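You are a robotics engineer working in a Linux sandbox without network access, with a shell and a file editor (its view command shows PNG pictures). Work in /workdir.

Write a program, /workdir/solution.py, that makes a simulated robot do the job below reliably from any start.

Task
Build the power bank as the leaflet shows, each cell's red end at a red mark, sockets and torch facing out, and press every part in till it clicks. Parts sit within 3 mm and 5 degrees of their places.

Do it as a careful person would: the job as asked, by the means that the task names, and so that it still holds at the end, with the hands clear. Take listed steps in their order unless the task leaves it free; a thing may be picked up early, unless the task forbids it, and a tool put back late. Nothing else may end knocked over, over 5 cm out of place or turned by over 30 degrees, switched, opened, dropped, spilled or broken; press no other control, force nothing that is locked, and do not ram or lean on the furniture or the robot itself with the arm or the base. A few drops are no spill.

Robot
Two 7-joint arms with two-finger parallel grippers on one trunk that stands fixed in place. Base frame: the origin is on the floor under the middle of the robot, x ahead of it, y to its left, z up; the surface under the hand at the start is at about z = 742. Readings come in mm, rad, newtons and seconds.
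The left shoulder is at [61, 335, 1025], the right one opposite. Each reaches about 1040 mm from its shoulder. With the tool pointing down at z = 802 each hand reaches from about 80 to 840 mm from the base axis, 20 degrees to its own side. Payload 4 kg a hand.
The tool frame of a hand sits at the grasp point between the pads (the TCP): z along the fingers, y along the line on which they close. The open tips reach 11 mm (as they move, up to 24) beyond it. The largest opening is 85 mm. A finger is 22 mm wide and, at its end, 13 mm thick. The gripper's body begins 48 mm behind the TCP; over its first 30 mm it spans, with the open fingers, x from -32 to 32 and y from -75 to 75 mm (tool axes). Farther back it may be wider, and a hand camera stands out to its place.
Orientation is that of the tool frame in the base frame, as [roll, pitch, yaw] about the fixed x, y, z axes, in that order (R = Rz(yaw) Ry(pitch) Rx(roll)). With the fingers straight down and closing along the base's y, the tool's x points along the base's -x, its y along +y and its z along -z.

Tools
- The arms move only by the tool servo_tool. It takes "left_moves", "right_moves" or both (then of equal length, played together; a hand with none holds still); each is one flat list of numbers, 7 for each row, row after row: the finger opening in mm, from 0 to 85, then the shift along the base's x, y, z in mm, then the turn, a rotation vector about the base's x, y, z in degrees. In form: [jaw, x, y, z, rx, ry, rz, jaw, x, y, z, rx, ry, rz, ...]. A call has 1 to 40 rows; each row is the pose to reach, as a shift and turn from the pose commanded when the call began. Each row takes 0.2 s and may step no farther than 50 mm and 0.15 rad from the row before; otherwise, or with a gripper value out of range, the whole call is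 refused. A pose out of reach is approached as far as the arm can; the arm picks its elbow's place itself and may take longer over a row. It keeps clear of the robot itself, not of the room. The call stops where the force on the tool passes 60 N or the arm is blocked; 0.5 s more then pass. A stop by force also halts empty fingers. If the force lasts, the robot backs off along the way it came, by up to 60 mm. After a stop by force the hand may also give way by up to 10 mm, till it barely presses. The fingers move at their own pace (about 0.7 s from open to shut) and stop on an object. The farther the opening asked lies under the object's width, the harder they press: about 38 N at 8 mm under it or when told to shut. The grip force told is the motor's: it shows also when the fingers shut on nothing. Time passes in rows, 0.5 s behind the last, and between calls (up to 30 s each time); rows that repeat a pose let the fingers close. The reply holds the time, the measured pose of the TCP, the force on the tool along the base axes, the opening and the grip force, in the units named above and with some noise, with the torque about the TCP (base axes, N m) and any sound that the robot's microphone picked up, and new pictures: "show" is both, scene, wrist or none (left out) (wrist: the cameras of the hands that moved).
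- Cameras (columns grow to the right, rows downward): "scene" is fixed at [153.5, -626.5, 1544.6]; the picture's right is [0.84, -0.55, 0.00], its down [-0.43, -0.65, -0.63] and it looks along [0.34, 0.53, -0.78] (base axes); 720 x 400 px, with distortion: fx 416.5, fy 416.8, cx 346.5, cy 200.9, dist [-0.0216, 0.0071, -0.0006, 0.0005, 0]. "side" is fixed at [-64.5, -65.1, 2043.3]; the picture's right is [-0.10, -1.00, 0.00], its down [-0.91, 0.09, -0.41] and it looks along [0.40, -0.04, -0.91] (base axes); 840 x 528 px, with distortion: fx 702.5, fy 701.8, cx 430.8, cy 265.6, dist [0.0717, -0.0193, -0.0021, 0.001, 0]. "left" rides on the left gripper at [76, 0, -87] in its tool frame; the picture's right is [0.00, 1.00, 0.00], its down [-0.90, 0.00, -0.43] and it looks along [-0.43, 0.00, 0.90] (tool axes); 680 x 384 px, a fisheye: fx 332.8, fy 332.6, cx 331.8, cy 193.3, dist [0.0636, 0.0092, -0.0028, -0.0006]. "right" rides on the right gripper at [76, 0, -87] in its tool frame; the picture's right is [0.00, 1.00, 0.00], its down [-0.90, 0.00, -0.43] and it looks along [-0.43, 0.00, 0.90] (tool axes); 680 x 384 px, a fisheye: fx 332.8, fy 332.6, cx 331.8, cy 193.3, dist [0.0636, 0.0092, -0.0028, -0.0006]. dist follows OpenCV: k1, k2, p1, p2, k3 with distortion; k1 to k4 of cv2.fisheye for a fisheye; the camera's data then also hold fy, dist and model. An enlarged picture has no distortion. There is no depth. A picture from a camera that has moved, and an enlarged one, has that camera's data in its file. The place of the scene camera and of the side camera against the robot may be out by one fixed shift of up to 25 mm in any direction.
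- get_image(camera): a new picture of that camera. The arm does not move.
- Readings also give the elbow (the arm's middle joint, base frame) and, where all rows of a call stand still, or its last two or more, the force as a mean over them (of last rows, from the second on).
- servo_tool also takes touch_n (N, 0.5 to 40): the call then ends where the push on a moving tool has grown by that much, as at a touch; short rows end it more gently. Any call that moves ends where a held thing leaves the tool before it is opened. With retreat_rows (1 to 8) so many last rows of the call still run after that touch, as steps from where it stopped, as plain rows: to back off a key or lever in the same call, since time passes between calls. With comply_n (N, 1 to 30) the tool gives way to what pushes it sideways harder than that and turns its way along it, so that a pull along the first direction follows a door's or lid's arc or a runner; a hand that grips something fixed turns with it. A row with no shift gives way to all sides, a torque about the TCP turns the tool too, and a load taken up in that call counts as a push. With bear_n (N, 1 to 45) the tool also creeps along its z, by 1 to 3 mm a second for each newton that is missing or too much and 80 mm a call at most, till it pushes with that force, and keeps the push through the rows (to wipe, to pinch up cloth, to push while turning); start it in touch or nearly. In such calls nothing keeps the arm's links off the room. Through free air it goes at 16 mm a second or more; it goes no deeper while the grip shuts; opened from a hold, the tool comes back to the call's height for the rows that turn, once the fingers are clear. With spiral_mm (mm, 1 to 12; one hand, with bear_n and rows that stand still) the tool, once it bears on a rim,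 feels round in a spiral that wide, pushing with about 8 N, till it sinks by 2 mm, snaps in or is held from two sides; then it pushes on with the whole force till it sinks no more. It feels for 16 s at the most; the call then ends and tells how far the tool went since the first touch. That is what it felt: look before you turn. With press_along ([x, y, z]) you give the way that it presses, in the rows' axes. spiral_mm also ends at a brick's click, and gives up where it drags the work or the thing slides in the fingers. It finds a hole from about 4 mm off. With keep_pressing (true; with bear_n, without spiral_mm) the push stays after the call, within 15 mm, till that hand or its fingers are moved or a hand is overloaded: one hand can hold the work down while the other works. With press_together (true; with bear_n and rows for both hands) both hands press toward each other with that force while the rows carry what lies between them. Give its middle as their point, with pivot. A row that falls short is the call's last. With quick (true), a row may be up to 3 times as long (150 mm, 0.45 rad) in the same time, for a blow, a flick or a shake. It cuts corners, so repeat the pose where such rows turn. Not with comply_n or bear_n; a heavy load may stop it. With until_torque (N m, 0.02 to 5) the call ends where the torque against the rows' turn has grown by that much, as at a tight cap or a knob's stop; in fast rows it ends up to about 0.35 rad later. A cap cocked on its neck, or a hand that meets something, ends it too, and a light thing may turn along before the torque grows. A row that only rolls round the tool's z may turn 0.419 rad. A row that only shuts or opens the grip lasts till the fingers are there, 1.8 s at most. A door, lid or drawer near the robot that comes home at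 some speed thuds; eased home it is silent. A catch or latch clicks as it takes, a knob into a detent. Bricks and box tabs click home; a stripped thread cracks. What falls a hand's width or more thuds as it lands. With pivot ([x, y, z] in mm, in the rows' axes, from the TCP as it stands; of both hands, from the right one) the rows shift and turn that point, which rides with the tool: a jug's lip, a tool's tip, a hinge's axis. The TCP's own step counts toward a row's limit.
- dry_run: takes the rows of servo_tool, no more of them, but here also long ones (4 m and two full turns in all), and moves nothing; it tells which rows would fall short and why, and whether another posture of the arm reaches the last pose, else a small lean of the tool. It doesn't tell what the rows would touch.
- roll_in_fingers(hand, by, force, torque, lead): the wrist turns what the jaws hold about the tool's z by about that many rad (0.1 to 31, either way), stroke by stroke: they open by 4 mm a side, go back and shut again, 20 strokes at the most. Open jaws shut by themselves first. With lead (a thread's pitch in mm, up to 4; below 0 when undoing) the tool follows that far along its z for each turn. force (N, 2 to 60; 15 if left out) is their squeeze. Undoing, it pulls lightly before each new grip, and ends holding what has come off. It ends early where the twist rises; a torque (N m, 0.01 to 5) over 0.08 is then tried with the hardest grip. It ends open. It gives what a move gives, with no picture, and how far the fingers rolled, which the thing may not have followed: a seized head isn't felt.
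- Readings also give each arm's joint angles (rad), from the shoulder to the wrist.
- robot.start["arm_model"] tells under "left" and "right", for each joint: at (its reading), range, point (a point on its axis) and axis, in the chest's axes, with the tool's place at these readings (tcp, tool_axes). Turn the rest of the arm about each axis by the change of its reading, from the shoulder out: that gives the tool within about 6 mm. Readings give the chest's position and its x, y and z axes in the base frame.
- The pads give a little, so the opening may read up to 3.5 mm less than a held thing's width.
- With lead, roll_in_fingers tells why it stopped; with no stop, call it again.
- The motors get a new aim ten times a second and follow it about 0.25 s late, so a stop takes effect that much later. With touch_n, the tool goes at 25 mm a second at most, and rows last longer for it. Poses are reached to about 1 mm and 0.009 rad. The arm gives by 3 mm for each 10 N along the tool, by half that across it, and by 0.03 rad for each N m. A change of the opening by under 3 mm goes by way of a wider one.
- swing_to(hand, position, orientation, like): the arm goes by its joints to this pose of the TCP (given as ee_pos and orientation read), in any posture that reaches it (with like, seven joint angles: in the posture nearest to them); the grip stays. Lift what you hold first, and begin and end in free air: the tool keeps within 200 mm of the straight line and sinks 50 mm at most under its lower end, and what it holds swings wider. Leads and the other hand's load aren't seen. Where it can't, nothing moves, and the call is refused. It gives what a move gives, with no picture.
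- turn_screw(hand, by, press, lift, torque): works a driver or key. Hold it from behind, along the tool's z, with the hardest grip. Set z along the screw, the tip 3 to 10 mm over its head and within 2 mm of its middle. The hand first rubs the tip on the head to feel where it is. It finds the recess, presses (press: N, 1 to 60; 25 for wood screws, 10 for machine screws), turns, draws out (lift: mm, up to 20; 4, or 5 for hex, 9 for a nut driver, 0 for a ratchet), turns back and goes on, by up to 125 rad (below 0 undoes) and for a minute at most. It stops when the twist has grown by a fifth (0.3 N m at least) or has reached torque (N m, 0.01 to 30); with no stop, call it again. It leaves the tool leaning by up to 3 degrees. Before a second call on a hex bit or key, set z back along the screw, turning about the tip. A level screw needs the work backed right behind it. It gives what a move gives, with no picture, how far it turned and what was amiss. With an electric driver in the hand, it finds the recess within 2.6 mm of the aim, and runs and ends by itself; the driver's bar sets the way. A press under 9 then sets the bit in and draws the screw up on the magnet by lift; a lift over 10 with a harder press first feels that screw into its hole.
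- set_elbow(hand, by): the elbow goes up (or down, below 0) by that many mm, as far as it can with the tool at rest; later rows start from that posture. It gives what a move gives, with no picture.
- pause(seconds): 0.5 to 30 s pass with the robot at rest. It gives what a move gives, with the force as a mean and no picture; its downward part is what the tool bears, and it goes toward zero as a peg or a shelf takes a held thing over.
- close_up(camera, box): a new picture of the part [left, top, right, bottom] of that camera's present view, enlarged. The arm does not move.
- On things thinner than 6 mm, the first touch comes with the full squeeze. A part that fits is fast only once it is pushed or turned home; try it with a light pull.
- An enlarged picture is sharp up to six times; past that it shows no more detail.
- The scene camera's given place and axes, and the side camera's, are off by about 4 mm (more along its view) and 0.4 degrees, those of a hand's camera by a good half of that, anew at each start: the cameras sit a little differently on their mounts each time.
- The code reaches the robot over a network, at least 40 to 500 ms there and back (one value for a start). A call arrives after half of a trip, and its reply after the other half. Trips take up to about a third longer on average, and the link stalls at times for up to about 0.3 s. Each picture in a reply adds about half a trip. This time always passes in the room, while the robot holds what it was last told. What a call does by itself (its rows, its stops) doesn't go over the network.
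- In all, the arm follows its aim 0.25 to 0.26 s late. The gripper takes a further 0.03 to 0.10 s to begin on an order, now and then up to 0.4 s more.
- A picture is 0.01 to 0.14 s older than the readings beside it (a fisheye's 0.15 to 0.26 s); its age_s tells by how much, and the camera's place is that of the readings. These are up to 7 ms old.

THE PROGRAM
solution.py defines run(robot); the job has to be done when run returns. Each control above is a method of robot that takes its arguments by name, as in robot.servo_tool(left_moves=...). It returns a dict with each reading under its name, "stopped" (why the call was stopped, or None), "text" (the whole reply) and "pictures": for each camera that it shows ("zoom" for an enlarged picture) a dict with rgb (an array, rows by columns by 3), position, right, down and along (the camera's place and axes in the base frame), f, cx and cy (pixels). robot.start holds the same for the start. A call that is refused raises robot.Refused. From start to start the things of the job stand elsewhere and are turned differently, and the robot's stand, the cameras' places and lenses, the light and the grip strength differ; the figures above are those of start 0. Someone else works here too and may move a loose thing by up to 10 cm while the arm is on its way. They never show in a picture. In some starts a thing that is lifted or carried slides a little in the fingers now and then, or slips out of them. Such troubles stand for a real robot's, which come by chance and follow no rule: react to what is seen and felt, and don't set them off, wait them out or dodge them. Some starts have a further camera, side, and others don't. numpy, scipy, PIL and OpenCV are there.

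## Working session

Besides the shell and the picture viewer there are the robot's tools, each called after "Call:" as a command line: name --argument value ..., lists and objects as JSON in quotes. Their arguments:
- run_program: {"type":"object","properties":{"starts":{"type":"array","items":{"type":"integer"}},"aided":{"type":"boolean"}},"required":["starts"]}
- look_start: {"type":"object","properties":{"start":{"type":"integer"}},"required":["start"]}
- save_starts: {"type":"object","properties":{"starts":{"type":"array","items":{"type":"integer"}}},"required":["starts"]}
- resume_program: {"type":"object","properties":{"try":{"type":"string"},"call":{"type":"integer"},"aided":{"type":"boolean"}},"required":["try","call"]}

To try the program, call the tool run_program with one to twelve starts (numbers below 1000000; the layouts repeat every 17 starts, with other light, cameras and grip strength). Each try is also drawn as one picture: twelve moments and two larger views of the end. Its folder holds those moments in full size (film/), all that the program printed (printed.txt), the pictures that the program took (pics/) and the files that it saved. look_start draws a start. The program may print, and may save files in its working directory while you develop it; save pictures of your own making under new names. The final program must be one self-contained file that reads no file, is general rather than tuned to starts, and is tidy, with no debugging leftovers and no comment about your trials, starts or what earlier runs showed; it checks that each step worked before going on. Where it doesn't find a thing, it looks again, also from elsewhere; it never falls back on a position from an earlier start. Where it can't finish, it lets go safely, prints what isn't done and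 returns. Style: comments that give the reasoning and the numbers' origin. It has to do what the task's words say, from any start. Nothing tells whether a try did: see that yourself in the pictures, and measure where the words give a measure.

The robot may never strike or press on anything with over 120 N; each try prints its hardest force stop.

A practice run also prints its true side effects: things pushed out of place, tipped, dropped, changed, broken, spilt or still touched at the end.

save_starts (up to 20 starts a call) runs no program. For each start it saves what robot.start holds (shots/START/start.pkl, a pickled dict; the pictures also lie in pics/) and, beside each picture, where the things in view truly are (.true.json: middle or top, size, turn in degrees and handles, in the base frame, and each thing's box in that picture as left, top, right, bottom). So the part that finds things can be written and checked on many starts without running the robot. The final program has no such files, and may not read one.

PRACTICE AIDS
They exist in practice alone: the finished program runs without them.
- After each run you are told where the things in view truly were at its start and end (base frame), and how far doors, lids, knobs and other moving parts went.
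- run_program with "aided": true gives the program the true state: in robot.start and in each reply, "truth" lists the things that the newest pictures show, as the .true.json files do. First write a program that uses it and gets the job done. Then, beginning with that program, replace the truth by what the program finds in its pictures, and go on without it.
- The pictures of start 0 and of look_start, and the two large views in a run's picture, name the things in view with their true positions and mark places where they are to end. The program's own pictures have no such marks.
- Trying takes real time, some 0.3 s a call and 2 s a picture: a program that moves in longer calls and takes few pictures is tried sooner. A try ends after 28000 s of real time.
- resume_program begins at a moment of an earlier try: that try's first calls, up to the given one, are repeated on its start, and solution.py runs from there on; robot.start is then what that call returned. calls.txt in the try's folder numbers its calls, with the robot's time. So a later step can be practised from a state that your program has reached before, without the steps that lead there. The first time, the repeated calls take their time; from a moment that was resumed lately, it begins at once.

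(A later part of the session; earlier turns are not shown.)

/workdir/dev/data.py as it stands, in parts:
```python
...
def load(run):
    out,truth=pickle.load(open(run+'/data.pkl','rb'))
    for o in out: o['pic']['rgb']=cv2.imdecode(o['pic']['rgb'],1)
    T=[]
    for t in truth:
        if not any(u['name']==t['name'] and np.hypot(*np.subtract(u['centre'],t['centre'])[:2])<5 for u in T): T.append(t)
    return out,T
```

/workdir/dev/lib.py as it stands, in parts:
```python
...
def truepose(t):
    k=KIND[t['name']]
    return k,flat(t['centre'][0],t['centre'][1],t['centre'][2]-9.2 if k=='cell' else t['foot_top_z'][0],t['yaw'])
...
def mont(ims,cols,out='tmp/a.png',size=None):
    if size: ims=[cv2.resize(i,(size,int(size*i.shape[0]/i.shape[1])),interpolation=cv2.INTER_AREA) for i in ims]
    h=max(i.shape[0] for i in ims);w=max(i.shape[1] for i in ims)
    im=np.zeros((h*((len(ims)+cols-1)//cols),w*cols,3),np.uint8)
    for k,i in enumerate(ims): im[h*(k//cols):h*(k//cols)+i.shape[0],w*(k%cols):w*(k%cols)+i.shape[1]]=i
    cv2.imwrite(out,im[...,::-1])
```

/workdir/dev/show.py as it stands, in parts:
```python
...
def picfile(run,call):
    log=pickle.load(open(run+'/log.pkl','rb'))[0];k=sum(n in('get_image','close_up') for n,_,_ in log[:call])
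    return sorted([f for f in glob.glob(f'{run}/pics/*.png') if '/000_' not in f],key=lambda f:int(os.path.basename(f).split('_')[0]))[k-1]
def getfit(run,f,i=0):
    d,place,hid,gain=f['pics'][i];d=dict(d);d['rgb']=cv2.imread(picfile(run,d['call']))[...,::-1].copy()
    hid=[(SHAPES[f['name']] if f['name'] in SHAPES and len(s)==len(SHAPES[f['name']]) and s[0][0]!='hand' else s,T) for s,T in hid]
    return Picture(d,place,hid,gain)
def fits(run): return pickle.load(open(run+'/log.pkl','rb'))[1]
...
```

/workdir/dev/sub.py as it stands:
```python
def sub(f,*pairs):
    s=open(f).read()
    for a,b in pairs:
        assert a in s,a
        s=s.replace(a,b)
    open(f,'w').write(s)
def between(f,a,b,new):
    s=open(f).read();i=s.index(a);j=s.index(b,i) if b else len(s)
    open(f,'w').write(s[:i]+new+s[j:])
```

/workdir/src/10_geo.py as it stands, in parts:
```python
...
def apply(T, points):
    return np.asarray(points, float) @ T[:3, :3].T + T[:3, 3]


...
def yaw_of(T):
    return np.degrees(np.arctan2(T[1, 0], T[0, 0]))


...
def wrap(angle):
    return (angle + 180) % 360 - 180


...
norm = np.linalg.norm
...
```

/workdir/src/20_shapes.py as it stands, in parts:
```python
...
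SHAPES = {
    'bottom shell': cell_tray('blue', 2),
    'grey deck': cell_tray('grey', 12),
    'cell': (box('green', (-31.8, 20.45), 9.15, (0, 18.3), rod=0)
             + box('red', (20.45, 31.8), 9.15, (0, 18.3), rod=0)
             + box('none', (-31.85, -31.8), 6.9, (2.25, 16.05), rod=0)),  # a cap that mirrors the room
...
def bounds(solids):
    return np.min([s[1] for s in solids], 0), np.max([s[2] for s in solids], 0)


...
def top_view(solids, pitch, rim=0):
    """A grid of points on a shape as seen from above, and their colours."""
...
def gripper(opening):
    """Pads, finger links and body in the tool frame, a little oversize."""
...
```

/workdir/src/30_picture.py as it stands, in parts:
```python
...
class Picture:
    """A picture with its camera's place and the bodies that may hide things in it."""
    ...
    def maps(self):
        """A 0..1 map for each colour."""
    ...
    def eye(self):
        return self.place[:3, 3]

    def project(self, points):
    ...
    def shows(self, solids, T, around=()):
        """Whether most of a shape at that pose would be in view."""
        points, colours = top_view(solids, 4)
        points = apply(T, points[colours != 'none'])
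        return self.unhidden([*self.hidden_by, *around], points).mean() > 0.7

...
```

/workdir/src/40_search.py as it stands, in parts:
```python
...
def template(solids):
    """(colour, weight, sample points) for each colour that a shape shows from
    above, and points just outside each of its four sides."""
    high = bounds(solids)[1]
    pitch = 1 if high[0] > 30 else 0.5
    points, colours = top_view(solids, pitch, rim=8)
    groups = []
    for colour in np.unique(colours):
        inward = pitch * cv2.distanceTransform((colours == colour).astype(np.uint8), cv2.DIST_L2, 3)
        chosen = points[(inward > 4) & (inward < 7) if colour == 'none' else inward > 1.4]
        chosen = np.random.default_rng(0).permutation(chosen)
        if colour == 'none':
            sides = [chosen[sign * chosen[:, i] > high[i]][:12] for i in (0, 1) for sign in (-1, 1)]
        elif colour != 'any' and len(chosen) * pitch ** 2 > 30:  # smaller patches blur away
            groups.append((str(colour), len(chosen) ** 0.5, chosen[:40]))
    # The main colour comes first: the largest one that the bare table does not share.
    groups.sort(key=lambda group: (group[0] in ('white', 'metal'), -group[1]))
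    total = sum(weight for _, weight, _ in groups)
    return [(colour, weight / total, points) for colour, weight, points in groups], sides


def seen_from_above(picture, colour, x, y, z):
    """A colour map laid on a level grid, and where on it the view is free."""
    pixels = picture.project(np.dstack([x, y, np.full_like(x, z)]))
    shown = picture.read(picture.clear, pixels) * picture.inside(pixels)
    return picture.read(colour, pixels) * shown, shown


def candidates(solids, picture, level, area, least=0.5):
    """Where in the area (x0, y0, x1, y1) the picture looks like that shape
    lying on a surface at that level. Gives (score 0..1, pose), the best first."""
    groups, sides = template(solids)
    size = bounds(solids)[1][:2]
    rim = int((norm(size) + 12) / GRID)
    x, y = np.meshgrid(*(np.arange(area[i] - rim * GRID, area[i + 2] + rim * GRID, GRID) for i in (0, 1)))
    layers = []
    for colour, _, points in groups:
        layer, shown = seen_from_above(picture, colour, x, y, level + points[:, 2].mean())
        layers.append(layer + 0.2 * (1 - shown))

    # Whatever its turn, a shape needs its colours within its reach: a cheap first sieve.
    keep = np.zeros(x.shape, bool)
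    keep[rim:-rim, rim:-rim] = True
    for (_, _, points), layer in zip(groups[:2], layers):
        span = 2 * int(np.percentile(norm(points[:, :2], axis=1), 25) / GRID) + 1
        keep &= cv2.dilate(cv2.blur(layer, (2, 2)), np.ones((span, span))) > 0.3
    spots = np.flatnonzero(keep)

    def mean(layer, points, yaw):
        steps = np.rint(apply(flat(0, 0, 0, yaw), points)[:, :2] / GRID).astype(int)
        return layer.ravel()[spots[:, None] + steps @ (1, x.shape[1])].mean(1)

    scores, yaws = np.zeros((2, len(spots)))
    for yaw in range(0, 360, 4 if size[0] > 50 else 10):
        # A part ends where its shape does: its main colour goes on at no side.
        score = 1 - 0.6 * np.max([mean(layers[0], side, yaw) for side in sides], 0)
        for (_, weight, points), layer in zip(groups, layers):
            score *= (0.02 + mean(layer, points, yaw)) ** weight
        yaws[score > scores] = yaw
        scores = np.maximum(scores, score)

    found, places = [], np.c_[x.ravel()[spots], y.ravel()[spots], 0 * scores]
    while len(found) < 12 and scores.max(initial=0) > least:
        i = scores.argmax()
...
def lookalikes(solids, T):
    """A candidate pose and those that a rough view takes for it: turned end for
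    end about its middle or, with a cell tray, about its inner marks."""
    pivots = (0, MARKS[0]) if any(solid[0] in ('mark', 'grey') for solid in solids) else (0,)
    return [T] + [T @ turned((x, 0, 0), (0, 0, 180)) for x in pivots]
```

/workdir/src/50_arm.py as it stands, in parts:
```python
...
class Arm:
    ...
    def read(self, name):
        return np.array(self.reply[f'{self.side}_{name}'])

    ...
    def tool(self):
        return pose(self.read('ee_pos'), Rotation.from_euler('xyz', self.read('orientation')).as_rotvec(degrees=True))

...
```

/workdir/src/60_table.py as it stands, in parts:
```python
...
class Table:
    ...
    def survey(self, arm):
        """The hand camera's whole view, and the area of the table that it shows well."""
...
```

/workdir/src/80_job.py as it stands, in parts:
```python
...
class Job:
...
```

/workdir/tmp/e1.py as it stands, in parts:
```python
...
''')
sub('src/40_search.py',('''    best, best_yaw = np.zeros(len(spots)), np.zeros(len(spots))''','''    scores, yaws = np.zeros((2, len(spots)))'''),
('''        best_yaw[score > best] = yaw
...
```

View /workdir/tmp/a.png

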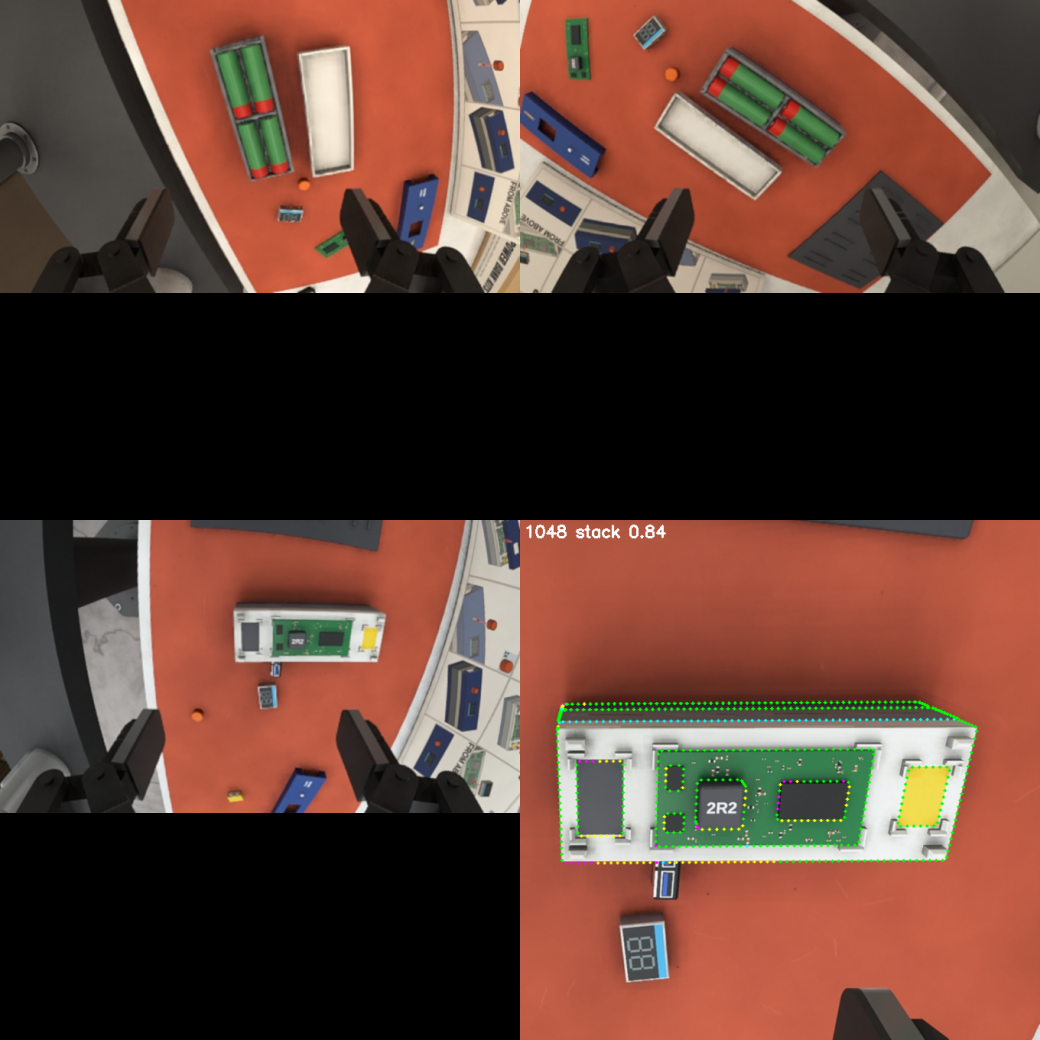

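```bash
cd /workdir && for r in runs/020*; do echo ${r: -3} $(grep -c TROUBLE $r/trace.txt) $(grep stock $r/trace.txt | grep -o "('" | wc -l) $(grep "^\[.*level" $r/trace.txt | awk '{print $NF}') $(grep real $r/trace.txt) $(grep TROUBLE $r/trace.txt); done; grep stock runs/020_start169/trace.txt; grep -h "fit" runs/020*/trace.txt | awk '$0~/m0\.[4-7]/' | cut -c1-150 | head -30
```

```text
166 0 16 741.9 [151 363] real 713 cpu 103
167 0 15 741.6 [169 446] real 829 cpu 152
168 0 16 741.9 [148 341] real 638 cpu 94
169 0 15 741.6999999999999 [186 413] real 826 cpu 169
170 0 16 741.1999999999999 [161 381] real 749 cpu 111
171 0 16 741.6999999999999 [152 346] real 714 cpu 109
172 0 16 741.4 [146 351] real 707 cpu 105
173 0 16 741.1999999999999 [161 353] real 727 cpu 111
174 0 16 741.6999999999999 [149 363] real 701 cpu 101
175 0 16 741.5 [156 361] real 721 cpu 105
176 0 16 741.8 [153 357] real 752 cpu 119
177 0 16 741.1999999999999 [162 364] real 766 cpu 120
[171 379] stock 666.0 [('white deck', 612, -30, 740), ('board', 353, -5, 740), ('cell', 399, 83, 744), ('cell', 480, 122, 742), ('cell', 468, 33, 739), ('cell', 331, 208, 739), ('cell', 564, 119, 740), ('display', 456, -112, 741), ('button', 368, -152, 742), ('top shell', 531, -320, 741), ('torch', 428, -317, 742), ('socket block', 386, -440, 741), ('cell', 430, 211, 745), ('cell', 480, 210, 745), ('cell', 572, 167, 740)]
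[9 38]    fit bottom shell m0.73 e0.75 [324.17 -33.64 740.21] y9.7 t0.0 d [ 0.13 -0.36 -1.79] [ 0.01 -0.04  1.68] pic [9]
[67 181]    fit top shell m0.61 e0.71 [ 540.86 -163.99  741.51] y7.9 t0.5 d [-1.13  0.17 -0.39] [-0.12  0.44 -0.09] pic [67]
[80 202]    fit display m0.76 e0.76 [ 383.03 -373.48  741.52] y136.2 t0.5 d [-0.26 -1.13 -0.38] [-0.46 -0.07  6.24] pic [80]
[148 355]    fit cell m0.73 e0.75 [511.82  98.47 739.15] y155.2 t1.6 d [ 1.02  0.16 -1.57] [ 0.   -0.47  0.01] pic [148]
[148 355]    fit cell m0.74 e0.75 [511.75  98.5  739.05] y155.2 t1.7 d [ 1.09  0.16 -1.67] [ 0.   -0.55  0.01] pic [148]
[148 355]    fit cell m0.73 e0.74 [511.88  98.44 739.21] y155.2 t1.4 d [ 6.27  0.16 -0.28] [  0.   -18.32   0.01] pic [148]
[148 355]    fit cell m0.73 e0.74 [511.56  98.57 738.84] y155.2 t2.0 d [-4.28  0.17 -1.49] [-0.   17.14  0.02] pic [148]
[9 38]    fit bottom shell m0.51 e0.57 [399.53 -73.2  738.86] y85.5 t0.0 d [-1.27 -1.67 -3.14] [-0.   0.   1.5] pic [9]
[53 172]    fit white deck m0.78 e0.79 [634.11 -68.31 741.56] y-88.1 t0.1 d [-0.43  0.13 -0.04] [-0.09 -0.05 -0.07] pic [53]
[59 183]    fit cell m0.68 e0.73 [346.64 134.35 742.58] y56.4 t4.5 d [1.   4.46 0.98] [-0.01 -4.47 -3.58] pic [59]
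[80 225]    fit top shell m0.67 e0.79 [ 417.31 -267.85  741.99] y-3.6 t0.9 d [ 1.31 -1.85  0.39] [-0.74 -0.56 -3.56] pic [80]
[86 240]    fit board m0.40 e0.51 [ 597.7  -392.71  740.96] y-23.9 t0.2 d [-2.6   0.42 -0.64] [ 0.03  0.18 -3.91] pic [86]
[53 150]    fit board m0.40 e0.52 [ 306.79 -129.98  739.66] y60.2 t1.0 d [-1.96  2.58 -2.24] [-1.03  0.07  0.16] pic [53]
[79 192]    fit top shell m0.64 e0.75 [ 438.8  -327.84  741.39] y29.9 t0.1 d [-0.93  0.78 -0.51] [ 0.13  0.06 -2.09] pic [79]
[145 333]    fit cell m0.78 e0.83 [499.37 139.69 743.94] y-78.9 t6.8 d [ 0.16 -0.03 -0.66] [ 0.    1.72 -0.14] pic [145]
[10 38]    fit bottom shell m0.46 e0.52 [455.75 -26.58 744.26] y-175.0 t0.0 d [1.24 1.79 2.26] [-0.    0.    0.98] pic [10]
[55 148]    fit board m0.40 e0.50 [353.17  -5.22 740.25] y-114.4 t1.5 d [-1.28 -1.7  -1.45] [1.49 0.31 5.62] pic [55]
[63 158]    fit cell m0.75 e0.81 [331.23 207.9  738.93] y-101.8 t0.6 d [-6.14 -5.93 -2.77] [-0.01 -0.63 -1.81] pic [63]
[93 215]    fit top shell m0.70 e0.82 [ 530.57 -320.23  741.17] y80.8 t0.3 d [-0.17 -0.59 -0.53] [ 0.11  0.32 -3.25] pic [93]
[134 296]    fit bottom shell m0.75 e0.75 [481.92 -27.08 741.7 ] y4.9 t0.1 d [ 0.  0. -0.] [ 0.  0. -0.] pic [134]
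[15 48]    fit bottom shell m0.44 e0.48 [ 404.68 -166.44  746.85] y30.5 t0.0 d [ 0.16 -2.22  4.85] [ 0.    0.   -1.47] pic [15]
[52 156]    fit grey deck m0.50 e0.55 [509.96 -85.3  741.31] y90.0 t0.2 d [-1.51  1.99  0.11] [0.22 0.09 2.04] pic [52]
[86 215]    fit torch m0.79 e0.79 [ 502.23 -214.    740.94] y-10.2 t0.1 d [ 4.17  0.74 -0.26] [ 0.14 -0.04 -0.16] pic [86]
[93 229]    fit top shell m0.68 e0.80 [ 493.45 -336.3   740.59] y-22.3 t0.5 d [-1.09  1.41 -0.61] [-0.48  0.18 -2.26] pic [93]
[51 152]    fit grey deck m0.43 e0.48 [451.62 -37.24 742.97] y91.8 t0.2 d [-0.95 -0.47  1.27] [-0.15 -0.15 -0.24] pic [51]
[59 171]    fit cell m0.74 e0.76 [437.7   92.58 748.15] y69.1 t6.3 d [-2.6   1.5   6.45] [-0.   -6.27 -0.88] pic [59]
[65 178]    fit cell m0.69 e0.75 [566.86 198.81 740.22] y-43.7 t0.0 d [-1.61  9.48 -1.48] [-0.03 -0.01 -3.66] pic [65]
[78 198]    fit board m0.46 e0.55 [ 413.96 -252.62  741.4 ] y-42.4 t0.2 d [-2.45 -0.25 -0.3 ] [ 0.11  0.15 -2.36] pic [78]
[94 225]    fit top shell m0.63 e0.74 [ 455.41 -400.14  741.  ] y50.3 t0.1 d [ 1.11  1.61 -0.7 ] [ 0.06 -0.08 -1.66] pic [94]
[125 306]    fit cell m0.79 e0.80 [578.98 108.68 740.1 ] y5.4 t0.3 d [ 0.94 -0.33 -1.6 ] [ 0.01 -0.34 -4.59] pic [125]
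```

```bash
cd /workdir && grep -h "grey" runs/020_start16[79]/trace.txt | cut -c1-150; cat > dev/surv.py <<'E'
import sys;sys.path[:0]=['/workdir/dev']
from show import *
def surveys(run):
    """(call, picture) of whole views, with the calibrated place where a later fit tells it"""
    log,F=pickle.load(open(run+'/log.pkl','rb'));s=int(run.split('start')[1])%17
    class R: start=pickle.load(open(f'/workdir/shots/{s}/start.pkl','rb'))
    job=Job(R);t=job.table
    for i,(n,k,r) in enumerate(log):
        if n=='get_image':
            side=k['camera'];a=job.arms[side=='left'];a.reply=log[i-1][2];d=dict(R.start['pictures'][side]);f=picfile(run,i+1);d.update({a:b for a,b in json.load(open(f[:-3]+'json')).items() if a in d});d['rgb']=cv2.imread(f)[...,::-1].copy()
            a.look=lambda a=a,d=d:Picture(d,a.tool@a.mount,[(gripper(85),a.tool)],1)
            yield i+1,t,*t.survey(a)
if __name__=='__main__':
    import json;ims=[]
    for run in sys.argv[2:]:
        run=glob.glob('/workdir/runs/'+run)[0];S=SHAPES[sys.argv[1]]
        for c,t,p,area in surveys(run):
            cs=candidates(S,p,742,area,.25)[:3]
            print(c,np.round(area),round(p.gain,2),[(round(s,2),T[:2,3].round().tolist(),round(yaw_of(T)),bool(p.shows(S,T))) for s,T in cs]);ims.append(p.data['rgb'])
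    mont(ims,4,size=340)
E
python3 dev/surv.py 'grey deck' 020_start167 020_start169
```

```text
[49 161]    fit grey deck m0.13 e0.18 [502.86  99.63 741.9 ] y-0.1 t0.1 d [-1.73  8.28  0.3 ] [-0.05 -0.07  3.85] pic [49]
[49 161]    fit grey deck m0.03 e0.08 [502.61  99.72 741.8 ] y179.9 t0.0 d [ 1.97 -8.35  0.2 ] [0.01 0.03 3.86] pic [49]
[49 161]    fit grey deck m0.16 e0.29 [475.26  99.9  741.55] y179.9 t0.0 d [ 4.07 -6.62 -0.05] [0.01 0.01 3.9 ] pic [49]
[51 165]    fit grey deck m0.02 e0.04 [538.83 194.98 741.72] y42.1 t0.0 d [ 3.17 -0.95  0.12] [ 0.01 -0.03 -5.92] pic [51]
[51 165]    fit grey deck m0.02 e0.04 [537.04 193.31 741.62] y-137.9 t0.0 d [-0.73  0.73  0.02] [-0.02  0.01 -5.86] pic [51]
[51 165]    fit grey deck m0.01 e0.05 [523.24 180.55 741.76] y-137.6 t0.1 d [-7.22 -0.98  0.16] [ 0.03 -0.07 -5.62] pic [51]
[76 214]    fit grey deck m0.05 e0.07 [504.06  74.39 741.11] y0.4 t0.1 d [-4.6  -9.32 -0.49] [ 0.04 -0.05 -3.63] pic [76]
[76 214]    fit grey deck m0.03 e0.06 [503.28  69.73 741.27] y-176.6 t0.1 d [ 5.71 13.91 -0.33] [-0.03  0.04 -0.56] pic [76]
[76 214]    fit grey deck m0.03 e0.06 [476.28  74.14 741.09] y179.8 t0.1 d [ 7.13  7.63 -0.51] [ 0.   -0.05 -4.22] pic [76]
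[78 219]    fit grey deck m0.02 e0.04 [357.19  83.11 741.73] y-20.8 t0.0 d [-0.18  3.33  0.13] [-0.01 -0.03  3.24] pic [78]
[78 219]    fit grey deck m0.01 e0.02 [349.8   70.78 741.24] y162.4 t0.0 d [ 1.92 10.95 -0.36] [-0.02  0.04  6.43] pic [78]
[78 219]    fit grey deck m0.03 e0.05 [337.66  88.58 741.57] y179.7 t0.1 d [-4.96 -0.38 -0.03] [-0.05 -0.02 23.65] pic [78]
[125 349]    fit grey deck m0.12 e0.17 [502.62 103.53 741.5 ] y0.1 t0.1 d [ 0.44  2.59 -0.1 ] [0.01 0.05 4.11] pic [125]
[125 349]    fit grey deck m0.03 e0.08 [499.17 103.52 741.58] y-179.9 t0.0 d [ 3.   -2.35 -0.02] [0.02 0.01 4.12] pic [125]
[125 349]    fit grey deck m0.14 e0.25 [474.87 103.5  741.71] y-179.9 t0.0 d [ 2.04 -0.63  0.11] [-0.    0.01  4.11] pic [125]
[127 353]    fit grey deck m0.03 e0.05 [660.84 112.5  741.63] y-134.2 t0.0 d [-3.03  1.09  0.03] [ 0.02 -0.   -2.15] pic [127]
[127 353]    fit grey deck m0.01 e0.05 [661.41 109.03 741.68] y51.3 t0.0 d [ 0.84 -3.84  0.08] [0.03 0.01 3.29] pic [127]
[127 353]    fit grey deck m0.04 e0.17 [678.91 134.29 741.54] y44.7 t0.3 d [ 6.12  0.07 -0.06] [-0.07  0.3  -3.32] pic [127]
[133 365]    fit grey deck m0.08 e0.11 [502.81 111.48 741.65] y0.1 t0.0 d [ 0.93 -1.73  0.05] [0.01 0.02 4.05] pic [133]
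[133 365]    fit grey deck m0.01 e0.04 [497.19 111.49 741.66] y-179.9 t0.0 d [4.67 2.11 0.06] [-0.    0.    4.05] pic [133]
[133 365]    fit grey deck m0.06 e0.18 [475.13 111.48 741.69] y-180.0 t0.0 d [1.48 3.66 0.09] [-0.01 -0.03  4.05] pic [133]
[135 369]    fit grey deck m0.01 e0.02 [675.94 132.16 741.66] y-180.0 t0.0 d [-1.94  1.11  0.06] [ 0.01 -0.02  0.05] pic [135]
[135 369]    fit grey deck m0.02 e0.04 [672.82 136.56 741.62] y-2.6 t0.1 d [-1.18  3.29  0.02] [-0.02 -0.09 -2.64] pic [135]
[135 369]    fit grey deck m0.01 e0.03 [697.79 132.41 741.69] y-1.0 t0.0 d [-1.41 -0.86  0.09] [-0.01 -0.03 -0.98] pic [135]
[146 394]    fit grey deck m0.06 e0.10 [502.97 119.59 741.19] y-0.0 t0.0 d [ 0.45  7.47 -0.41] [-0.03  0.02  3.95] pic [146]
[146 394]    fit grey deck m0.02 e0.08 [496.8  119.74 741.36] y180.0 t0.0 d [ 5.72 -7.19 -0.24] [ 0.01 -0.02  3.95] pic [146]
[146 394]    fit grey deck m0.04 e0.16 [475.21 119.74 741.35] y-180.0 t0.0 d [ 2.05 -5.69 -0.25] [0.04 0.02 4.  ] pic [146]
[148 398]    fit grey deck m0.02 e0.04 [382.39 139.12 741.68] y-73.7 t0.2 d [-5.82 -1.91  0.08] [ 0.03 -0.17 -1.69] pic [148]
[148 398]    fit grey deck m0.02 e0.03 [383.95 139.52 741.5 ] y105.8 t0.0 d [ 5.72  0.3  -0.1 ] [ 0.    0.04 -2.16] pic [148]
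[148 398]    fit grey deck m0.05 e0.08 [376.4  163.77 741.35] y106.0 t0.2 d [ 5.92 -0.02 -0.25] [ 0.04 -0.16 -1.96] pic [148]
[155 415]    fit grey deck m0.19 e0.27 [445.16 217.88 741.59] y90.1 t0.0 d [-0.05  4.91 -0.01] [-0.   -0.   10.15] pic [155]
[155 415]    fit grey deck m0.06 e0.23 [445.18 217.86 741.59] y-89.9 t0.0 d [ 0.06 -4.89 -0.01] [ 0.03  0.   10.14] pic [155]
[155 415]    fit grey deck m0.08 e0.28 [445.26 180.18 742.05] y-89.9 t0.2 d [11.96  1.74  0.45] [ 0.19 -0.09 10.1 ] pic [155]
[157 419]    fit grey deck m0.03 e0.05 [383.35 138.17 741.28] y-75.2 t0.1 d [-3.77 -1.56 -0.32] [ 0.02  0.11 -3.24] pic [157]
[157 419]    fit grey deck m0.01 e0.03 [383.32 138.22 741.51] y104.7 t0.0 d [ 3.83  1.58 -0.09] [-0.01  0.04 -3.27] pic [157]
[157 419]    fit grey deck m0.05 e0.10 [376.19 168.58 741.19] y106.3 t0.1 d [ 9.7  -1.03 -0.41] [ 0.05 -0.02 -1.73] pic [157]
[49 130]    fit grey deck m0.02 e0.03 [521.27 200.63 741.64] y63.8 t0.0 d [-1.14  4.93 -0.06] [0.03 0.   7.82] pic [49]
[49 130]    fit grey deck m0.02 e0.08 [519.26 196.58 741.49] y-116.0 t0.0 d [ 5.63 -4.34 -0.21] [0.01 0.04 8.02] pic [49]
[49 130]    fit grey deck m0.02 e0.07 [513.03 182.37 741.9 ] y-114.8 t0.1 d [-4.31 -1.55  0.2 ] [ 0.03 -0.05  9.23] pic [49]
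[51 134]    fit grey deck m0.04 e0.05 [502.09  85.09 741.67] y-0.2 t0.1 d [-1.91  0.26 -0.03] [-0.05  0.05 -0.17] pic [51]
[51 134]    fit grey deck m0.01 e0.06 [505.06  91.43 741.94] y-177.4 t0.1 d [-1.06 -6.61  0.24] [-0.02  0.09  2.57] pic [51]
[51 134]    fit grey deck m0.03 e0.06 [474.7   87.03 741.65] y178.7 t0.2 d [ 4.1  -2.21 -0.05] [ 0.18 -0.12 -1.31] pic [51]
[80 183]    fit grey deck m0.06 e0.09 [504.53  73.84 741.49] y-5.0 t0.0 d [ 0.82 -4.12 -0.21] [ 0.03  0.02 -1.01] pic [80]
[80 183]    fit grey deck m0.03 e0.10 [506.03  73.66 741.52] y175.0 t0.0 d [-2.33  4.19 -0.18] [-0.01 -0.02 -1.02] pic [80]
[80 183]    fit grey deck m0.04 e0.10 [475.04  76.33 741.58] y175.0 t0.0 d [ 3.58  3.68 -0.12] [-0.01 -0.02 -1.02] pic [80]
[82 188]    fit grey deck m0.05 e0.10 [ 641.47 -261.2   741.74] y-176.6 t0.1 d [-5.93 -1.61  0.04] [ 0.03 -0.12 -8.65] pic [82]
[82 188]    fit grey deck m0.01 e0.04 [ 638.26 -261.17  741.79] y10.9 t0.1 d [2.79 2.3  0.09] [ 0.07  0.   -1.05] pic [82]
[82 188]    fit grey deck m0.04 e0.11 [ 667.59 -257.16  741.97] y13.2 t0.2 d [7.12 0.12 0.27] [0.21 0.02 1.16] pic [82]
[91 209]    fit grey deck m0.05 e0.07 [ 620.19 -340.22  741.63] y-118.5 t0.0 d [-0.9   2.01 -0.07] [-0.01  0.03  1.54] pic [91]
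[91 209]    fit grey deck m0.01 e0.06 [ 620.77 -337.37  741.85] y59.9 t0.1 d [ 3.67 -1.08  0.15] [-0.01 -0.11 -0.12] pic [91]
[91 209]    fit grey deck m0.06 e0.11 [ 632.07 -316.89  741.73] y61.6 t0.0 d [ 1.85 -0.63  0.03] [ 0.03 -0.02  1.58] pic [91]
[106 235]    fit grey deck m0.05 e0.08 [ 619.44 -338.41  741.55] y-114.0 t0.1 d [ 1.34 -2.21 -0.15] [ 0.02 -0.06 -1.96] pic [106]
[106 235]    fit grey deck m0.02 e0.05 [ 623.61 -334.83  741.72] y69.1 t0.1 d [ 3.54 -0.31  0.02] [-0.01  0.05  1.13] pic [106]
[106 235]    fit grey deck m0.10 e0.13 [ 628.76 -313.66  741.62] y76.0 t0.0 d [-0.1   2.85 -0.08] [-0.02 -0.02  7.99] pic [106]
[142 320]    fit grey deck m0.05 e0.07 [515.93 108.39 741.65] y-90.0 t0.0 d [ 4.03  0.64 -0.05] [ 0.01 -0.    9.99] pic [142]
[142 320]    fit grey deck m0.02 e0.07 [515.93 111.53 741.7 ] y90.0 t0.0 d [-0.93 -0.1   0.  ] [0.   0.01 9.99] pic [142]
[142 320]    fit grey deck m0.03 e0.07 [515.93 136.71 741.67] y90.0 t0.0 d [-1.33  4.27 -0.03] [-0.  0. 10.] pic [142]
[144 324]    fit grey deck m0.01 e0.02 [397.02 112.45 741.72] y-155.4 t0.0 d [-0.11  2.25  0.02] [ 0.   -0.01  0.57] pic [144]
[144 324]    fit grey deck m0.00 e0.02 [394.59 115.41 741.59] y18.5 t0.0 d [-0.91  1.44 -0.11] [-0.02 -0.04 -5.53] pic [144]
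[144 324]    fit grey deck m0.01 e0.03 [423.07 126.21 741.62] y24.5 t0.0 d [ 4.31 -0.28 -0.08] [0.   0.   0.49] pic [144]
[149 338]    fit grey deck m0.03 e0.04 [525.87 211.61 741.63] y62.6 t0.0 d [ 4.9   3.47 -0.07] [-0.    0.02  6.58] pic [149]
[149 338]    fit grey deck m0.01 e0.05 [527.37 211.87 741.55] y-117.4 t0.0 d [-5.96 -2.37 -0.15] [ 0.01 -0.02  6.6 ] pic [149]
[149 338]    fit grey deck m0.02 e0.08 [508.37 180.2  741.64] y-125.2 t0.2 d [ 5.72 -0.41 -0.06] [-0.11  0.14 -1.24] pic [149]
[151 342]    fit grey deck m0.02 e0.03 [379.27 142.13 741.87] y-118.5 t0.1 d [-2.82 -0.16  0.17] [ 0.04 -0.1   1.52] pic [151]
[151 342]    fit grey deck m0.01 e0.03 [376.15 137.65 741.74] y60.8 t0.0 d [-2.62  0.63  0.04] [ 0.01 -0.01  0.75] pic [151]
[151 342]    fit grey deck m0.01 e0.02 [391.44 165.03 741.7 ] y61.7 t0.0 d [ 3.53  1.07 -0.  ] [-0.    0.01  1.65] pic [151]
[162 362]    fit grey deck m0.13 e0.19 [501.59 229.3  741.8 ] y0.1 t0.1 d [-0.41 -0.07  0.1 ] [0.06 0.03 8.12] pic [162]
[162 362]    fit grey deck m0.02 e0.06 [498.78 229.26 741.71] y-179.9 t0.0 d [3.18 0.5  0.01] [-0.   -0.    8.11] pic [162]
[162 362]    fit grey deck m0.13 e0.28 [473.96 229.19 741.62] y-179.9 t0.1 d [ 2.55  4.02 -0.08] [-0.07 -0.11  8.07] pic [162]
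[164 366]    fit grey deck m0.02 e0.04 [376.97 140.2  741.65] y-131.1 t0.1 d [-1.64 -2.59 -0.05] [-0.02  0.06 -3.15] pic [164]
[164 366]    fit grey deck m0.01 e0.04 [379.19 139.53 741.69] y52.5 t0.0 d [ 2.49  0.43 -0.01] [0.01 0.02 0.49] pic [164]
[164 366]    fit grey deck m0.01 e0.04 [389.11 152.88 741.85] y49.4 t0.1 d [-6.09  0.84  0.15] [ 0.01 -0.05 -2.59] pic [164]
[169 375]    fit grey deck m0.12 e0.18 [501.35 228.75 741.62] y0.0 t0.1 d [-0.57 -0.64 -0.08] [0.04 0.11 8.03] pic [169]
[169 375]    fit grey deck m0.03 e0.08 [498.21 228.79 741.71] y-179.9 t0.0 d [3.68 1.04 0.01] [-0.03 -0.01  8.07] pic [169]
[169 375]    fit grey deck m0.12 e0.29 [473.69 228.72 741.61] y-180.0 t0.1 d [ 2.75  4.52 -0.09] [-0.05 -0.11  8.01] pic [169]
[171 379]    fit grey deck m0.02 e0.03 [376.67 146.5  741.5 ] y-122.4 t0.1 d [-3.03 -1.23 -0.2 ] [0.   0.08 1.6 ] pic [171]
[171 379]    fit grey deck m0.01 e0.04 [378.99 143.4  741.54] y55.3 t0.0 d [ 1.75 -2.43 -0.16] [-0.   -0.01 -0.7 ] pic [171]
[171 379]    fit grey deck m0.01 e0.02 [386.04 161.   741.8 ] y60.0 t0.0 d [-4.92  1.57  0.1 ] [-0.02 -0.04  4.03] pic [171]
7 [ 170. -442.  732.  211.] 0.84 [(0.68, [502.0, 92.0], -4, True), (0.59, [510.0, 112.0], 20, True), (0.57, [500.0, 72.0], -12, True)]
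47 [ 170. -440.  732.  210.] 0.88 [(0.68, [502.0, 90.0], -4, True), (0.62, [510.0, 110.0], 20, True), (0.57, [656.0, 98.0], -108, False)]
74 [ 170. -560.  736.   82.] 0.93 [(0.67, [506.0, 82.0], 4, True), (0.55, [354.0, 80.0], -24, True), (0.51, [408.0, 82.0], -164, True)]
84 [ 170. -560.  736.  -46.] 0.92 [(0.44, [558.0, -348.0], 96, True), (0.4, [300.0, -184.0], -40, True), (0.4, [580.0, -418.0], 56, False)]
91 [ 170. -560.  736. -180.] 0.86 [(0.44, [558.0, -362.0], 100, True), (0.41, [582.0, -424.0], 60, True), (0.4, [522.0, -314.0], -44, True)]
123 [ 170. -209.  736.  445.] 0.86 [(0.68, [502.0, 99.0], -4, True), (0.63, [378.0, 113.0], -112, True), (0.62, [508.0, 119.0], 20, True)]
131 [170. -81. 736. 560.] 0.91 [(0.68, [502.0, 111.0], -4, True), (0.58, [498.0, 91.0], -12, True), (0.58, [534.0, 195.0], 48, True)]
144 [170.  50. 736. 560.] 0.98 [(0.65, [502.0, 110.0], -4, True), (0.56, [534.0, 198.0], 48, True), (0.55, [384.0, 132.0], -72, True)]
153 [170. 117. 736. 560.] 1.04 [(0.55, [384.0, 133.0], -72, True), (0.55, [532.0, 187.0], 52, True), (0.55, [404.0, 241.0], 152, True)]
8 [ 170. -443.  732.  211.] 1.09 [(0.62, [502.0, 89.0], 0, True), (0.62, [522.0, 205.0], 60, True), (0.57, [454.0, 117.0], -100, True)]
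47 [ 170. -441.  732.  212.] 1.17 [(0.62, [524.0, 205.0], 56, True), (0.61, [502.0, 89.0], 0, True), (0.58, [454.0, 117.0], -100, True)]
78 [ 170. -560.  732.   82.] 1.04 [(0.63, [502.0, 80.0], -4, True), (0.59, [634.0, -260.0], -168, True), (0.56, [638.0, -282.0], 92, False)]
89 [ 170. -560.  732.  -49.] 0.98 [(0.67, [624.0, -336.0], -100, True), (0.57, [628.0, -278.0], 120, True), (0.56, [642.0, -346.0], -164, True)]
104 [ 170. -560.  732. -178.] 1.05 [(0.7, [622.0, -338.0], -104, True), (0.57, [642.0, -348.0], -164, True), (0.55, [602.0, -338.0], -100, True)]
140 [ 170. -213.  732.  442.] 1.0 [(0.63, [518.0, 113.0], -100, True), (0.59, [398.0, 115.0], -156, True), (0.53, [498.0, 113.0], -36, True)]
147 [170. -83. 732. 560.] 0.98 [(0.65, [526.0, 207.0], 56, True), (0.63, [504.0, 227.0], -8, True), (0.59, [408.0, 233.0], 176, True)]
160 [170.  48. 732. 560.] 1.05 [(0.64, [526.0, 214.0], 56, True), (0.64, [502.0, 228.0], -4, True), (0.61, [408.0, 238.0], 156, True)]
167 [170. 116. 732. 560.] 1.04 [(0.63, [502.0, 230.0], -8, True), (0.61, [408.0, 240.0], 156, True), (0.59, [526.0, 206.0], 60, True)]
```

```bash
cd /workdir && python3 dev/show.py 020_start167 47 131 020_start169 89 104 && python3 -c "
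import cv2
im=cv2.imread('tmp/a.png');import numpy as np
cv2.imwrite('tmp/a.png',np.vstack([im[:294],im[294:588]]))"
```

```text
(no output)
```

View /workdir/tmp/a.png

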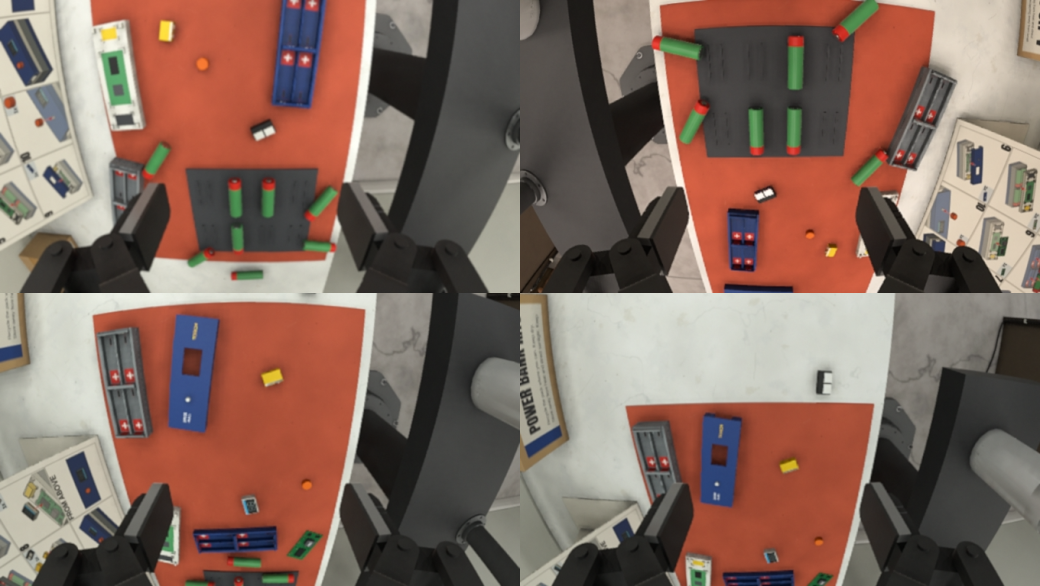

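```bash
cd /workdir && cat > dev/evalc.py <<'E'
import sys;sys.path[:0]=['/workdir/dev']
from surv import *
import json,collections,surv,time
surv.json=json
kinds=sys.argv[1].split(',');res=collections.defaultdict(list)
for run in sorted(glob.glob('/workdir/runs/020*')):
    s=int(run.split('start')[1])%17
    things={}
    for f in glob.glob(f'/workdir/shots/{s}/pics/*.true.json'):
        j=json.load(open(f))
        for t in (j if isinstance(j,list) else j['things']):
            if t['name'] in KIND: things[t['name'],round(t['centre'][0]),round(t['centre'][1])]=truepose(t)
    for n,(c,t,p,area) in enumerate(surveys(run)):
        if n==0 or n>8: continue
        for kind in kinds:
            S=SHAPES[kind];Ts=[T for k,T in things.values() if k==kind and (area[:2]<T[:2,3]).all() and (T[:2,3]<area[2:]).all() and p.shows(S,T)]
            if not Ts: continue
            cs=[c for c in candidates(S,p,742,area,.5) if p.shows(S,c[1])]
            good=lambda C,T:any(norm((L-T)[:2,3])<10 and (kind=='button' or abs(wrap(yaw_of(L)-yaw_of(T)))<(5.5 if bounds(S)[1][0]>50 else 16)) for L in lookalikes(S,C))
            for T in Ts:
                hit=[i for i,(sc,C) in enumerate(cs) if good(C,T)]
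                bad=sum(not any(good(C,U) for U in Ts) for _,C in cs[:hit[0]]) if hit else 9
                res[kind].append((bad,cs[hit[0]][0] if hit else 0))
for k,v in res.items():
    v=np.array(v);print(k,len(v),'first',(v[:,0]==0).sum(),'second',(v[:,0]==1).sum(),'later',((v[:,0]>1)&(v[:,0]<9)).sum(),'none',(v[:,0]==9).sum(),'scores',np.percentile(v[v[:,0]<9,1],[10,50]))
E
python3 dev/evalc.py 'grey deck,bottom shell,top shell,white deck' & 
cat > tmp/t3.py <<'E'
import sys;sys.path[:0]=['/workdir/dev']
from show import *
for run in sorted(glob.glob('/workdir/runs/020*')):
    f=[f for f in fits(run) if f['name']=='grey deck' and f['m']>.8]
    if not f: continue
    f=f[0];p=getfit(run,f);P,C=top_view(SHAPES['grey deck'],2);P=P[C=='grey'];L=p.read(p.rgb.mean(-1)*p.gain,p.project(apply(f['T'],P))[None])[0]
    g=[g for g in fits(run) if g['pics'][0][0]['call']][0]
    im=cv2.imread(picfile(run,[i+1 for i,l in enumerate(pickle.load(open(run+'/log.pkl','rb'))[0]) if l[0]=='get_image'][4]))[...,::-1]
    q=Picture(dict(rgb=im),np.eye(4),[],1);lv=(q.rgb.mean(-1)*q.gain)[q.maps['plain']>.8]
    print(run[-3:],'deck',np.percentile(L,[5,25,50,75,95]).round(),'table',np.percentile(lv[lv>125],[5,25,50,75]).round())
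E
python3 tmp/t3.py; wait
```

```text
166 deck [ 67.  84. 103. 118. 135.] table [131. 166. 211. 223.]
168 deck [ 67.  91. 111. 133. 141.] table [131. 169. 208. 214.]
170 deck [ 74.  97. 114. 130. 148.] table [130. 146. 177. 189.]
171 deck [ 69.  86. 103. 119. 137.] table [132. 152. 198. 203.]
172 deck [ 66.  86. 104. 114. 133.] table [130. 149. 193. 193.]
173 deck [ 59.  89. 106. 121. 138.] table [131. 159. 202. 208.]
174 deck [ 57.  93. 110. 125. 143.] table [131. 156. 210. 224.]
175 deck [ 57.  94. 111. 122. 139.] table [128. 152. 196. 201.]
176 deck [ 64.  85. 102. 113. 135.] table [132. 158. 200. 208.]
177 deck [ 60.  99. 116. 130. 143.] table [129. 147. 198. 210.]
grey deck 43 first 14 second 2 later 0 none 27 scores [0.67 0.77]
bottom shell 43 first 31 second 0 later 0 none 12 scores [0.71 0.82]
white deck 41 first 41 second 0 later 0 none 0 scores [0.73 0.94]
top shell 29 first 26 second 2 later 0 none 1 scores [0.82 0.96]
```

```bash
cd /workdir && cat > tmp/e4.py <<'E'
import sys;sys.path[:0]=['/workdir/dev']
from sub import *
sub('src/40_search.py',('''    # Whatever its turn''','''    # Seen at a slant, a shape ends at its foot on the near side and at its top on the far one.
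    beyond = np.minimum(*(seen_from_above(picture, groups[0][0], x, y, level + z)[0] for z in (0, height)))

    # Whatever its turn'''),
("mean(layers[0], side, yaw)","mean(beyond, side, yaw)"),
("    size = bounds(solids)[1][:2]\n","    size, height = np.split(bounds(solids)[1], [2])\n"))
sub('src/40_search.py',("    size, height = np.split(bounds(solids)[1], [2])\n","    size, height = bounds(solids)[1][:2], bounds(solids)[1][2]\n"))
E
python3 tmp/e4.py; python3 dev/evalc.py 'grey deck,top shell' & python3 dev/evalc.py 'bottom shell,white deck'; wait; python3 - <<'E'
import sys;sys.path[:0]=['/workdir/dev']
from lib import *
for k in SHAPES: print(k,[(c,round(w,2),len(p)) for c,w,p in template(SHAPES[k])[0]])
E
```

```text
bottom shell 43 first 37 second 1 later 0 none 5 scores [0.76 0.91]
white deck 41 first 41 second 0 later 0 none 0 scores [0.83 0.95]
grey deck 43 first 33 second 3 later 0 none 7 scores [0.75 0.88]
top shell 29 first 25 second 3 later 0 none 1 scores [0.93 1.01]
bottom shell [('blue', 0.76, 40), ('mark', 0.24, 40)]
grey deck [('grey', 0.76, 40), ('mark', 0.24, 40)]
cell [('green', 0.7, 40), ('red', 0.3, 40)]
white deck [('green', 0.28, 40), ('dark', 0.21, 40), ('yellow', 0.12, 40), ('white', 0.4, 40)]
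board [('green', 0.65, 40), ('dark', 0.35, 40)]
socket block [('black', 0.48, 40), ('metal', 0.52, 40)]
torch [('yellow', 1.0, 40)]
display [('dark', 0.56, 40), ('cyan', 0.44, 40)]
top shell [('blue', 1.0, 40)]
button [('orange', 1.0, 40)]
```

```bash
cd /workdir && cat >> dev/evalc.py <<'E'
E
sed -i "s|                res\[kind\].append|                if not hit and len(sys.argv)>2: print(run[-3:],c,kind,(T[:2,3]-p.eye[:2]).round(),[(round(sc,2),(inverse(T)@C)[:2,3].round().tolist(),round(yaw_of(inverse(T)@C))) for sc,C in cs if norm((C-T)[:2,3])<60][:2],'red',p.read('red',p.project(apply(T,template(S)[0][-1][2]))[None]).mean().round(2))\n                res[kind].append|" dev/evalc.py; python3 dev/evalc.py 'grey deck,top shell' v & python3 dev/evalc.py 'bottom shell' v; wait
```

```text
169 147 bottom shell [  33. -271.] [(0.9, [-26.0, 2.0], -173), (0.52, [25.0, -31.0], 91)] red 0.01
170 135 bottom shell [ -65. -291.] [(0.93, [-28.0, -2.0], -174)] red 0.02
171 128 bottom shell [-110. -312.] [(0.9, [-23.0, -3.0], 174)] red 0.0
177 91 bottom shell [-132.  317.] [(0.68, [-2.0, 4.0], 14)] red 0.0
177 138 bottom shell [-127. -302.] [(0.74, [2.0, 4.0], -10)] red 0.0
bottom shell 43 first 37 second 1 later 0 none 5 scores [0.76 0.91]
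166 65 grey deck [ -6. 230.] [(0.79, [-31.0, 6.0], 173)] red 0.04
167 131 grey deck [ 213. -111.] [(0.67, [-4.0, -3.0], -24), (0.52, [42.0, 21.0], -128)] red 0.23
168 118 grey deck [ 116. -151.] [(0.76, [-20.0, 3.0], 164), (0.58, [-48.0, -29.0], 92)] red 0.07
170 50 grey deck [61.  6.] [(0.96, [-22.0, -2.0], -174), (0.58, [24.0, 50.0], 94)] red 0.0
172 84 top shell [ 65. 207.] [(1.0, [-0.0, -1.0], -174)] red 0.0
173 74 grey deck [  8. 245.] [(0.75, [-33.0, 1.0], -173)] red 0.0
175 128 grey deck [ -25. -306.] [(0.7, [27.0, -24.0], 84), (0.61, [-18.0, 7.0], 148)] red 0.0
176 52 grey deck [ 18. 245.] [(0.67, [6.0, 21.0], -84), (0.65, [-56.0, -21.0], 92)] red 0.14
grey deck 43 first 33 second 3 later 0 none 7 scores [0.75 0.88]
top shell 29 first 25 second 3 later 0 none 1 scores [0.93 1.01]
```

```bash
cd /workdir && sed -i 's/(inward > 4) & (inward < 7)/(inward > 2.5) \& (inward < 6.5)/; s/high\[i\]\]\[:12\]/high[i]][:24]/; s/chosen\[:40\]/chosen[:60]/' src/40_search.py && (time python3 dev/evalc.py 'grey deck,top shell,cell,torch,button' v) 2>&1 | grep -v '^$\|user\|sys' & python3 dev/evalc.py 'bottom shell,board,socket block,display,white deck' v; wait
```

```text
176 78 display [-95. 300.] [] red 0.0
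177 91 bottom shell [-132.  317.] [(0.67, [-4.0, 6.0], 18)] red 0.0
177 102 display [-136.  287.] [] red 0.0
bottom shell 43 first 41 second 1 later 0 none 1 scores [0.76 0.89]
white deck 41 first 41 second 0 later 0 none 0 scores [0.8  0.93]
board 28 first 26 second 2 later 0 none 0 scores [0.84 0.87]
socket block 31 first 29 second 1 later 1 none 0 scores [0.88 0.95]
display 37 first 35 second 0 later 0 none 2 scores [0.75 0.85]
166 78 torch [-133.  241.] [(0.95, [-6.0, -13.0], 175)] red 0.0
166 120 torch [-132. -253.] [] red 0.0
166 130 cell [-157. -188.] [] red 0.99
167 131 grey deck [ 213. -111.] [(0.64, [-0.0, -0.0], 8)] red 0.19
168 67 grey deck [116. 211.] [(0.75, [-26.0, -4.0], -172), (0.55, [-36.0, 40.0], -124)] red 0.16
169 47 cell [-20. 325.] [] red 0.46
169 47 cell [ 30. 325.] [] red 0.47
171 135 cell [-140. -326.] [] red 0.45
172 118 torch [  17. -315.] [(0.9, [-3.0, 3.0], -159)] red 0.0
173 150 cell [-133. -299.] [(0.65, [10.0, 4.0], -2)] red 0.01
174 127 cell [-79.  29.] [] red 0.2
176 52 grey deck [ 18. 245.] [(0.63, [19.0, 23.0], -76), (0.59, [-42.0, -23.0], 100)] red 0.16
176 116 cell [30. 25.] [] red 0.0
176 123 cell [-70.  17.] [] red 0.0
176 123 cell [-14.  27.] [] red 0.0
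177 74 torch [-60. 203.] [(1.02, [-2.0, 3.0], 16)] red 0.0
177 138 torch [ -55. -287.] [(0.82, [4.0, 3.0], 16)] red 0.0
177 147 cell [  72. -290.] [(0.93, [3.0, -10.0], 0)] red 0.17
grey deck 43 first 40 second 0 later 0 none 3 scores [0.71 0.86]
cell 293 first 263 second 20 later 0 none 10 scores [0.76 0.89]
torch 44 first 38 second 1 later 0 none 5 scores [0.96 1.  ]
top shell 29 first 25 second 4 later 0 none 0 scores [0.92 0.97]
real	6m49.080s
```

```bash
cd /workdir && python3 dev/troute.py 020_start166 020_start171 020_start174 020_start176
```

```text
0.5137476921081543
0.5767812728881836
0.6157321929931641
0.7472717761993408
```

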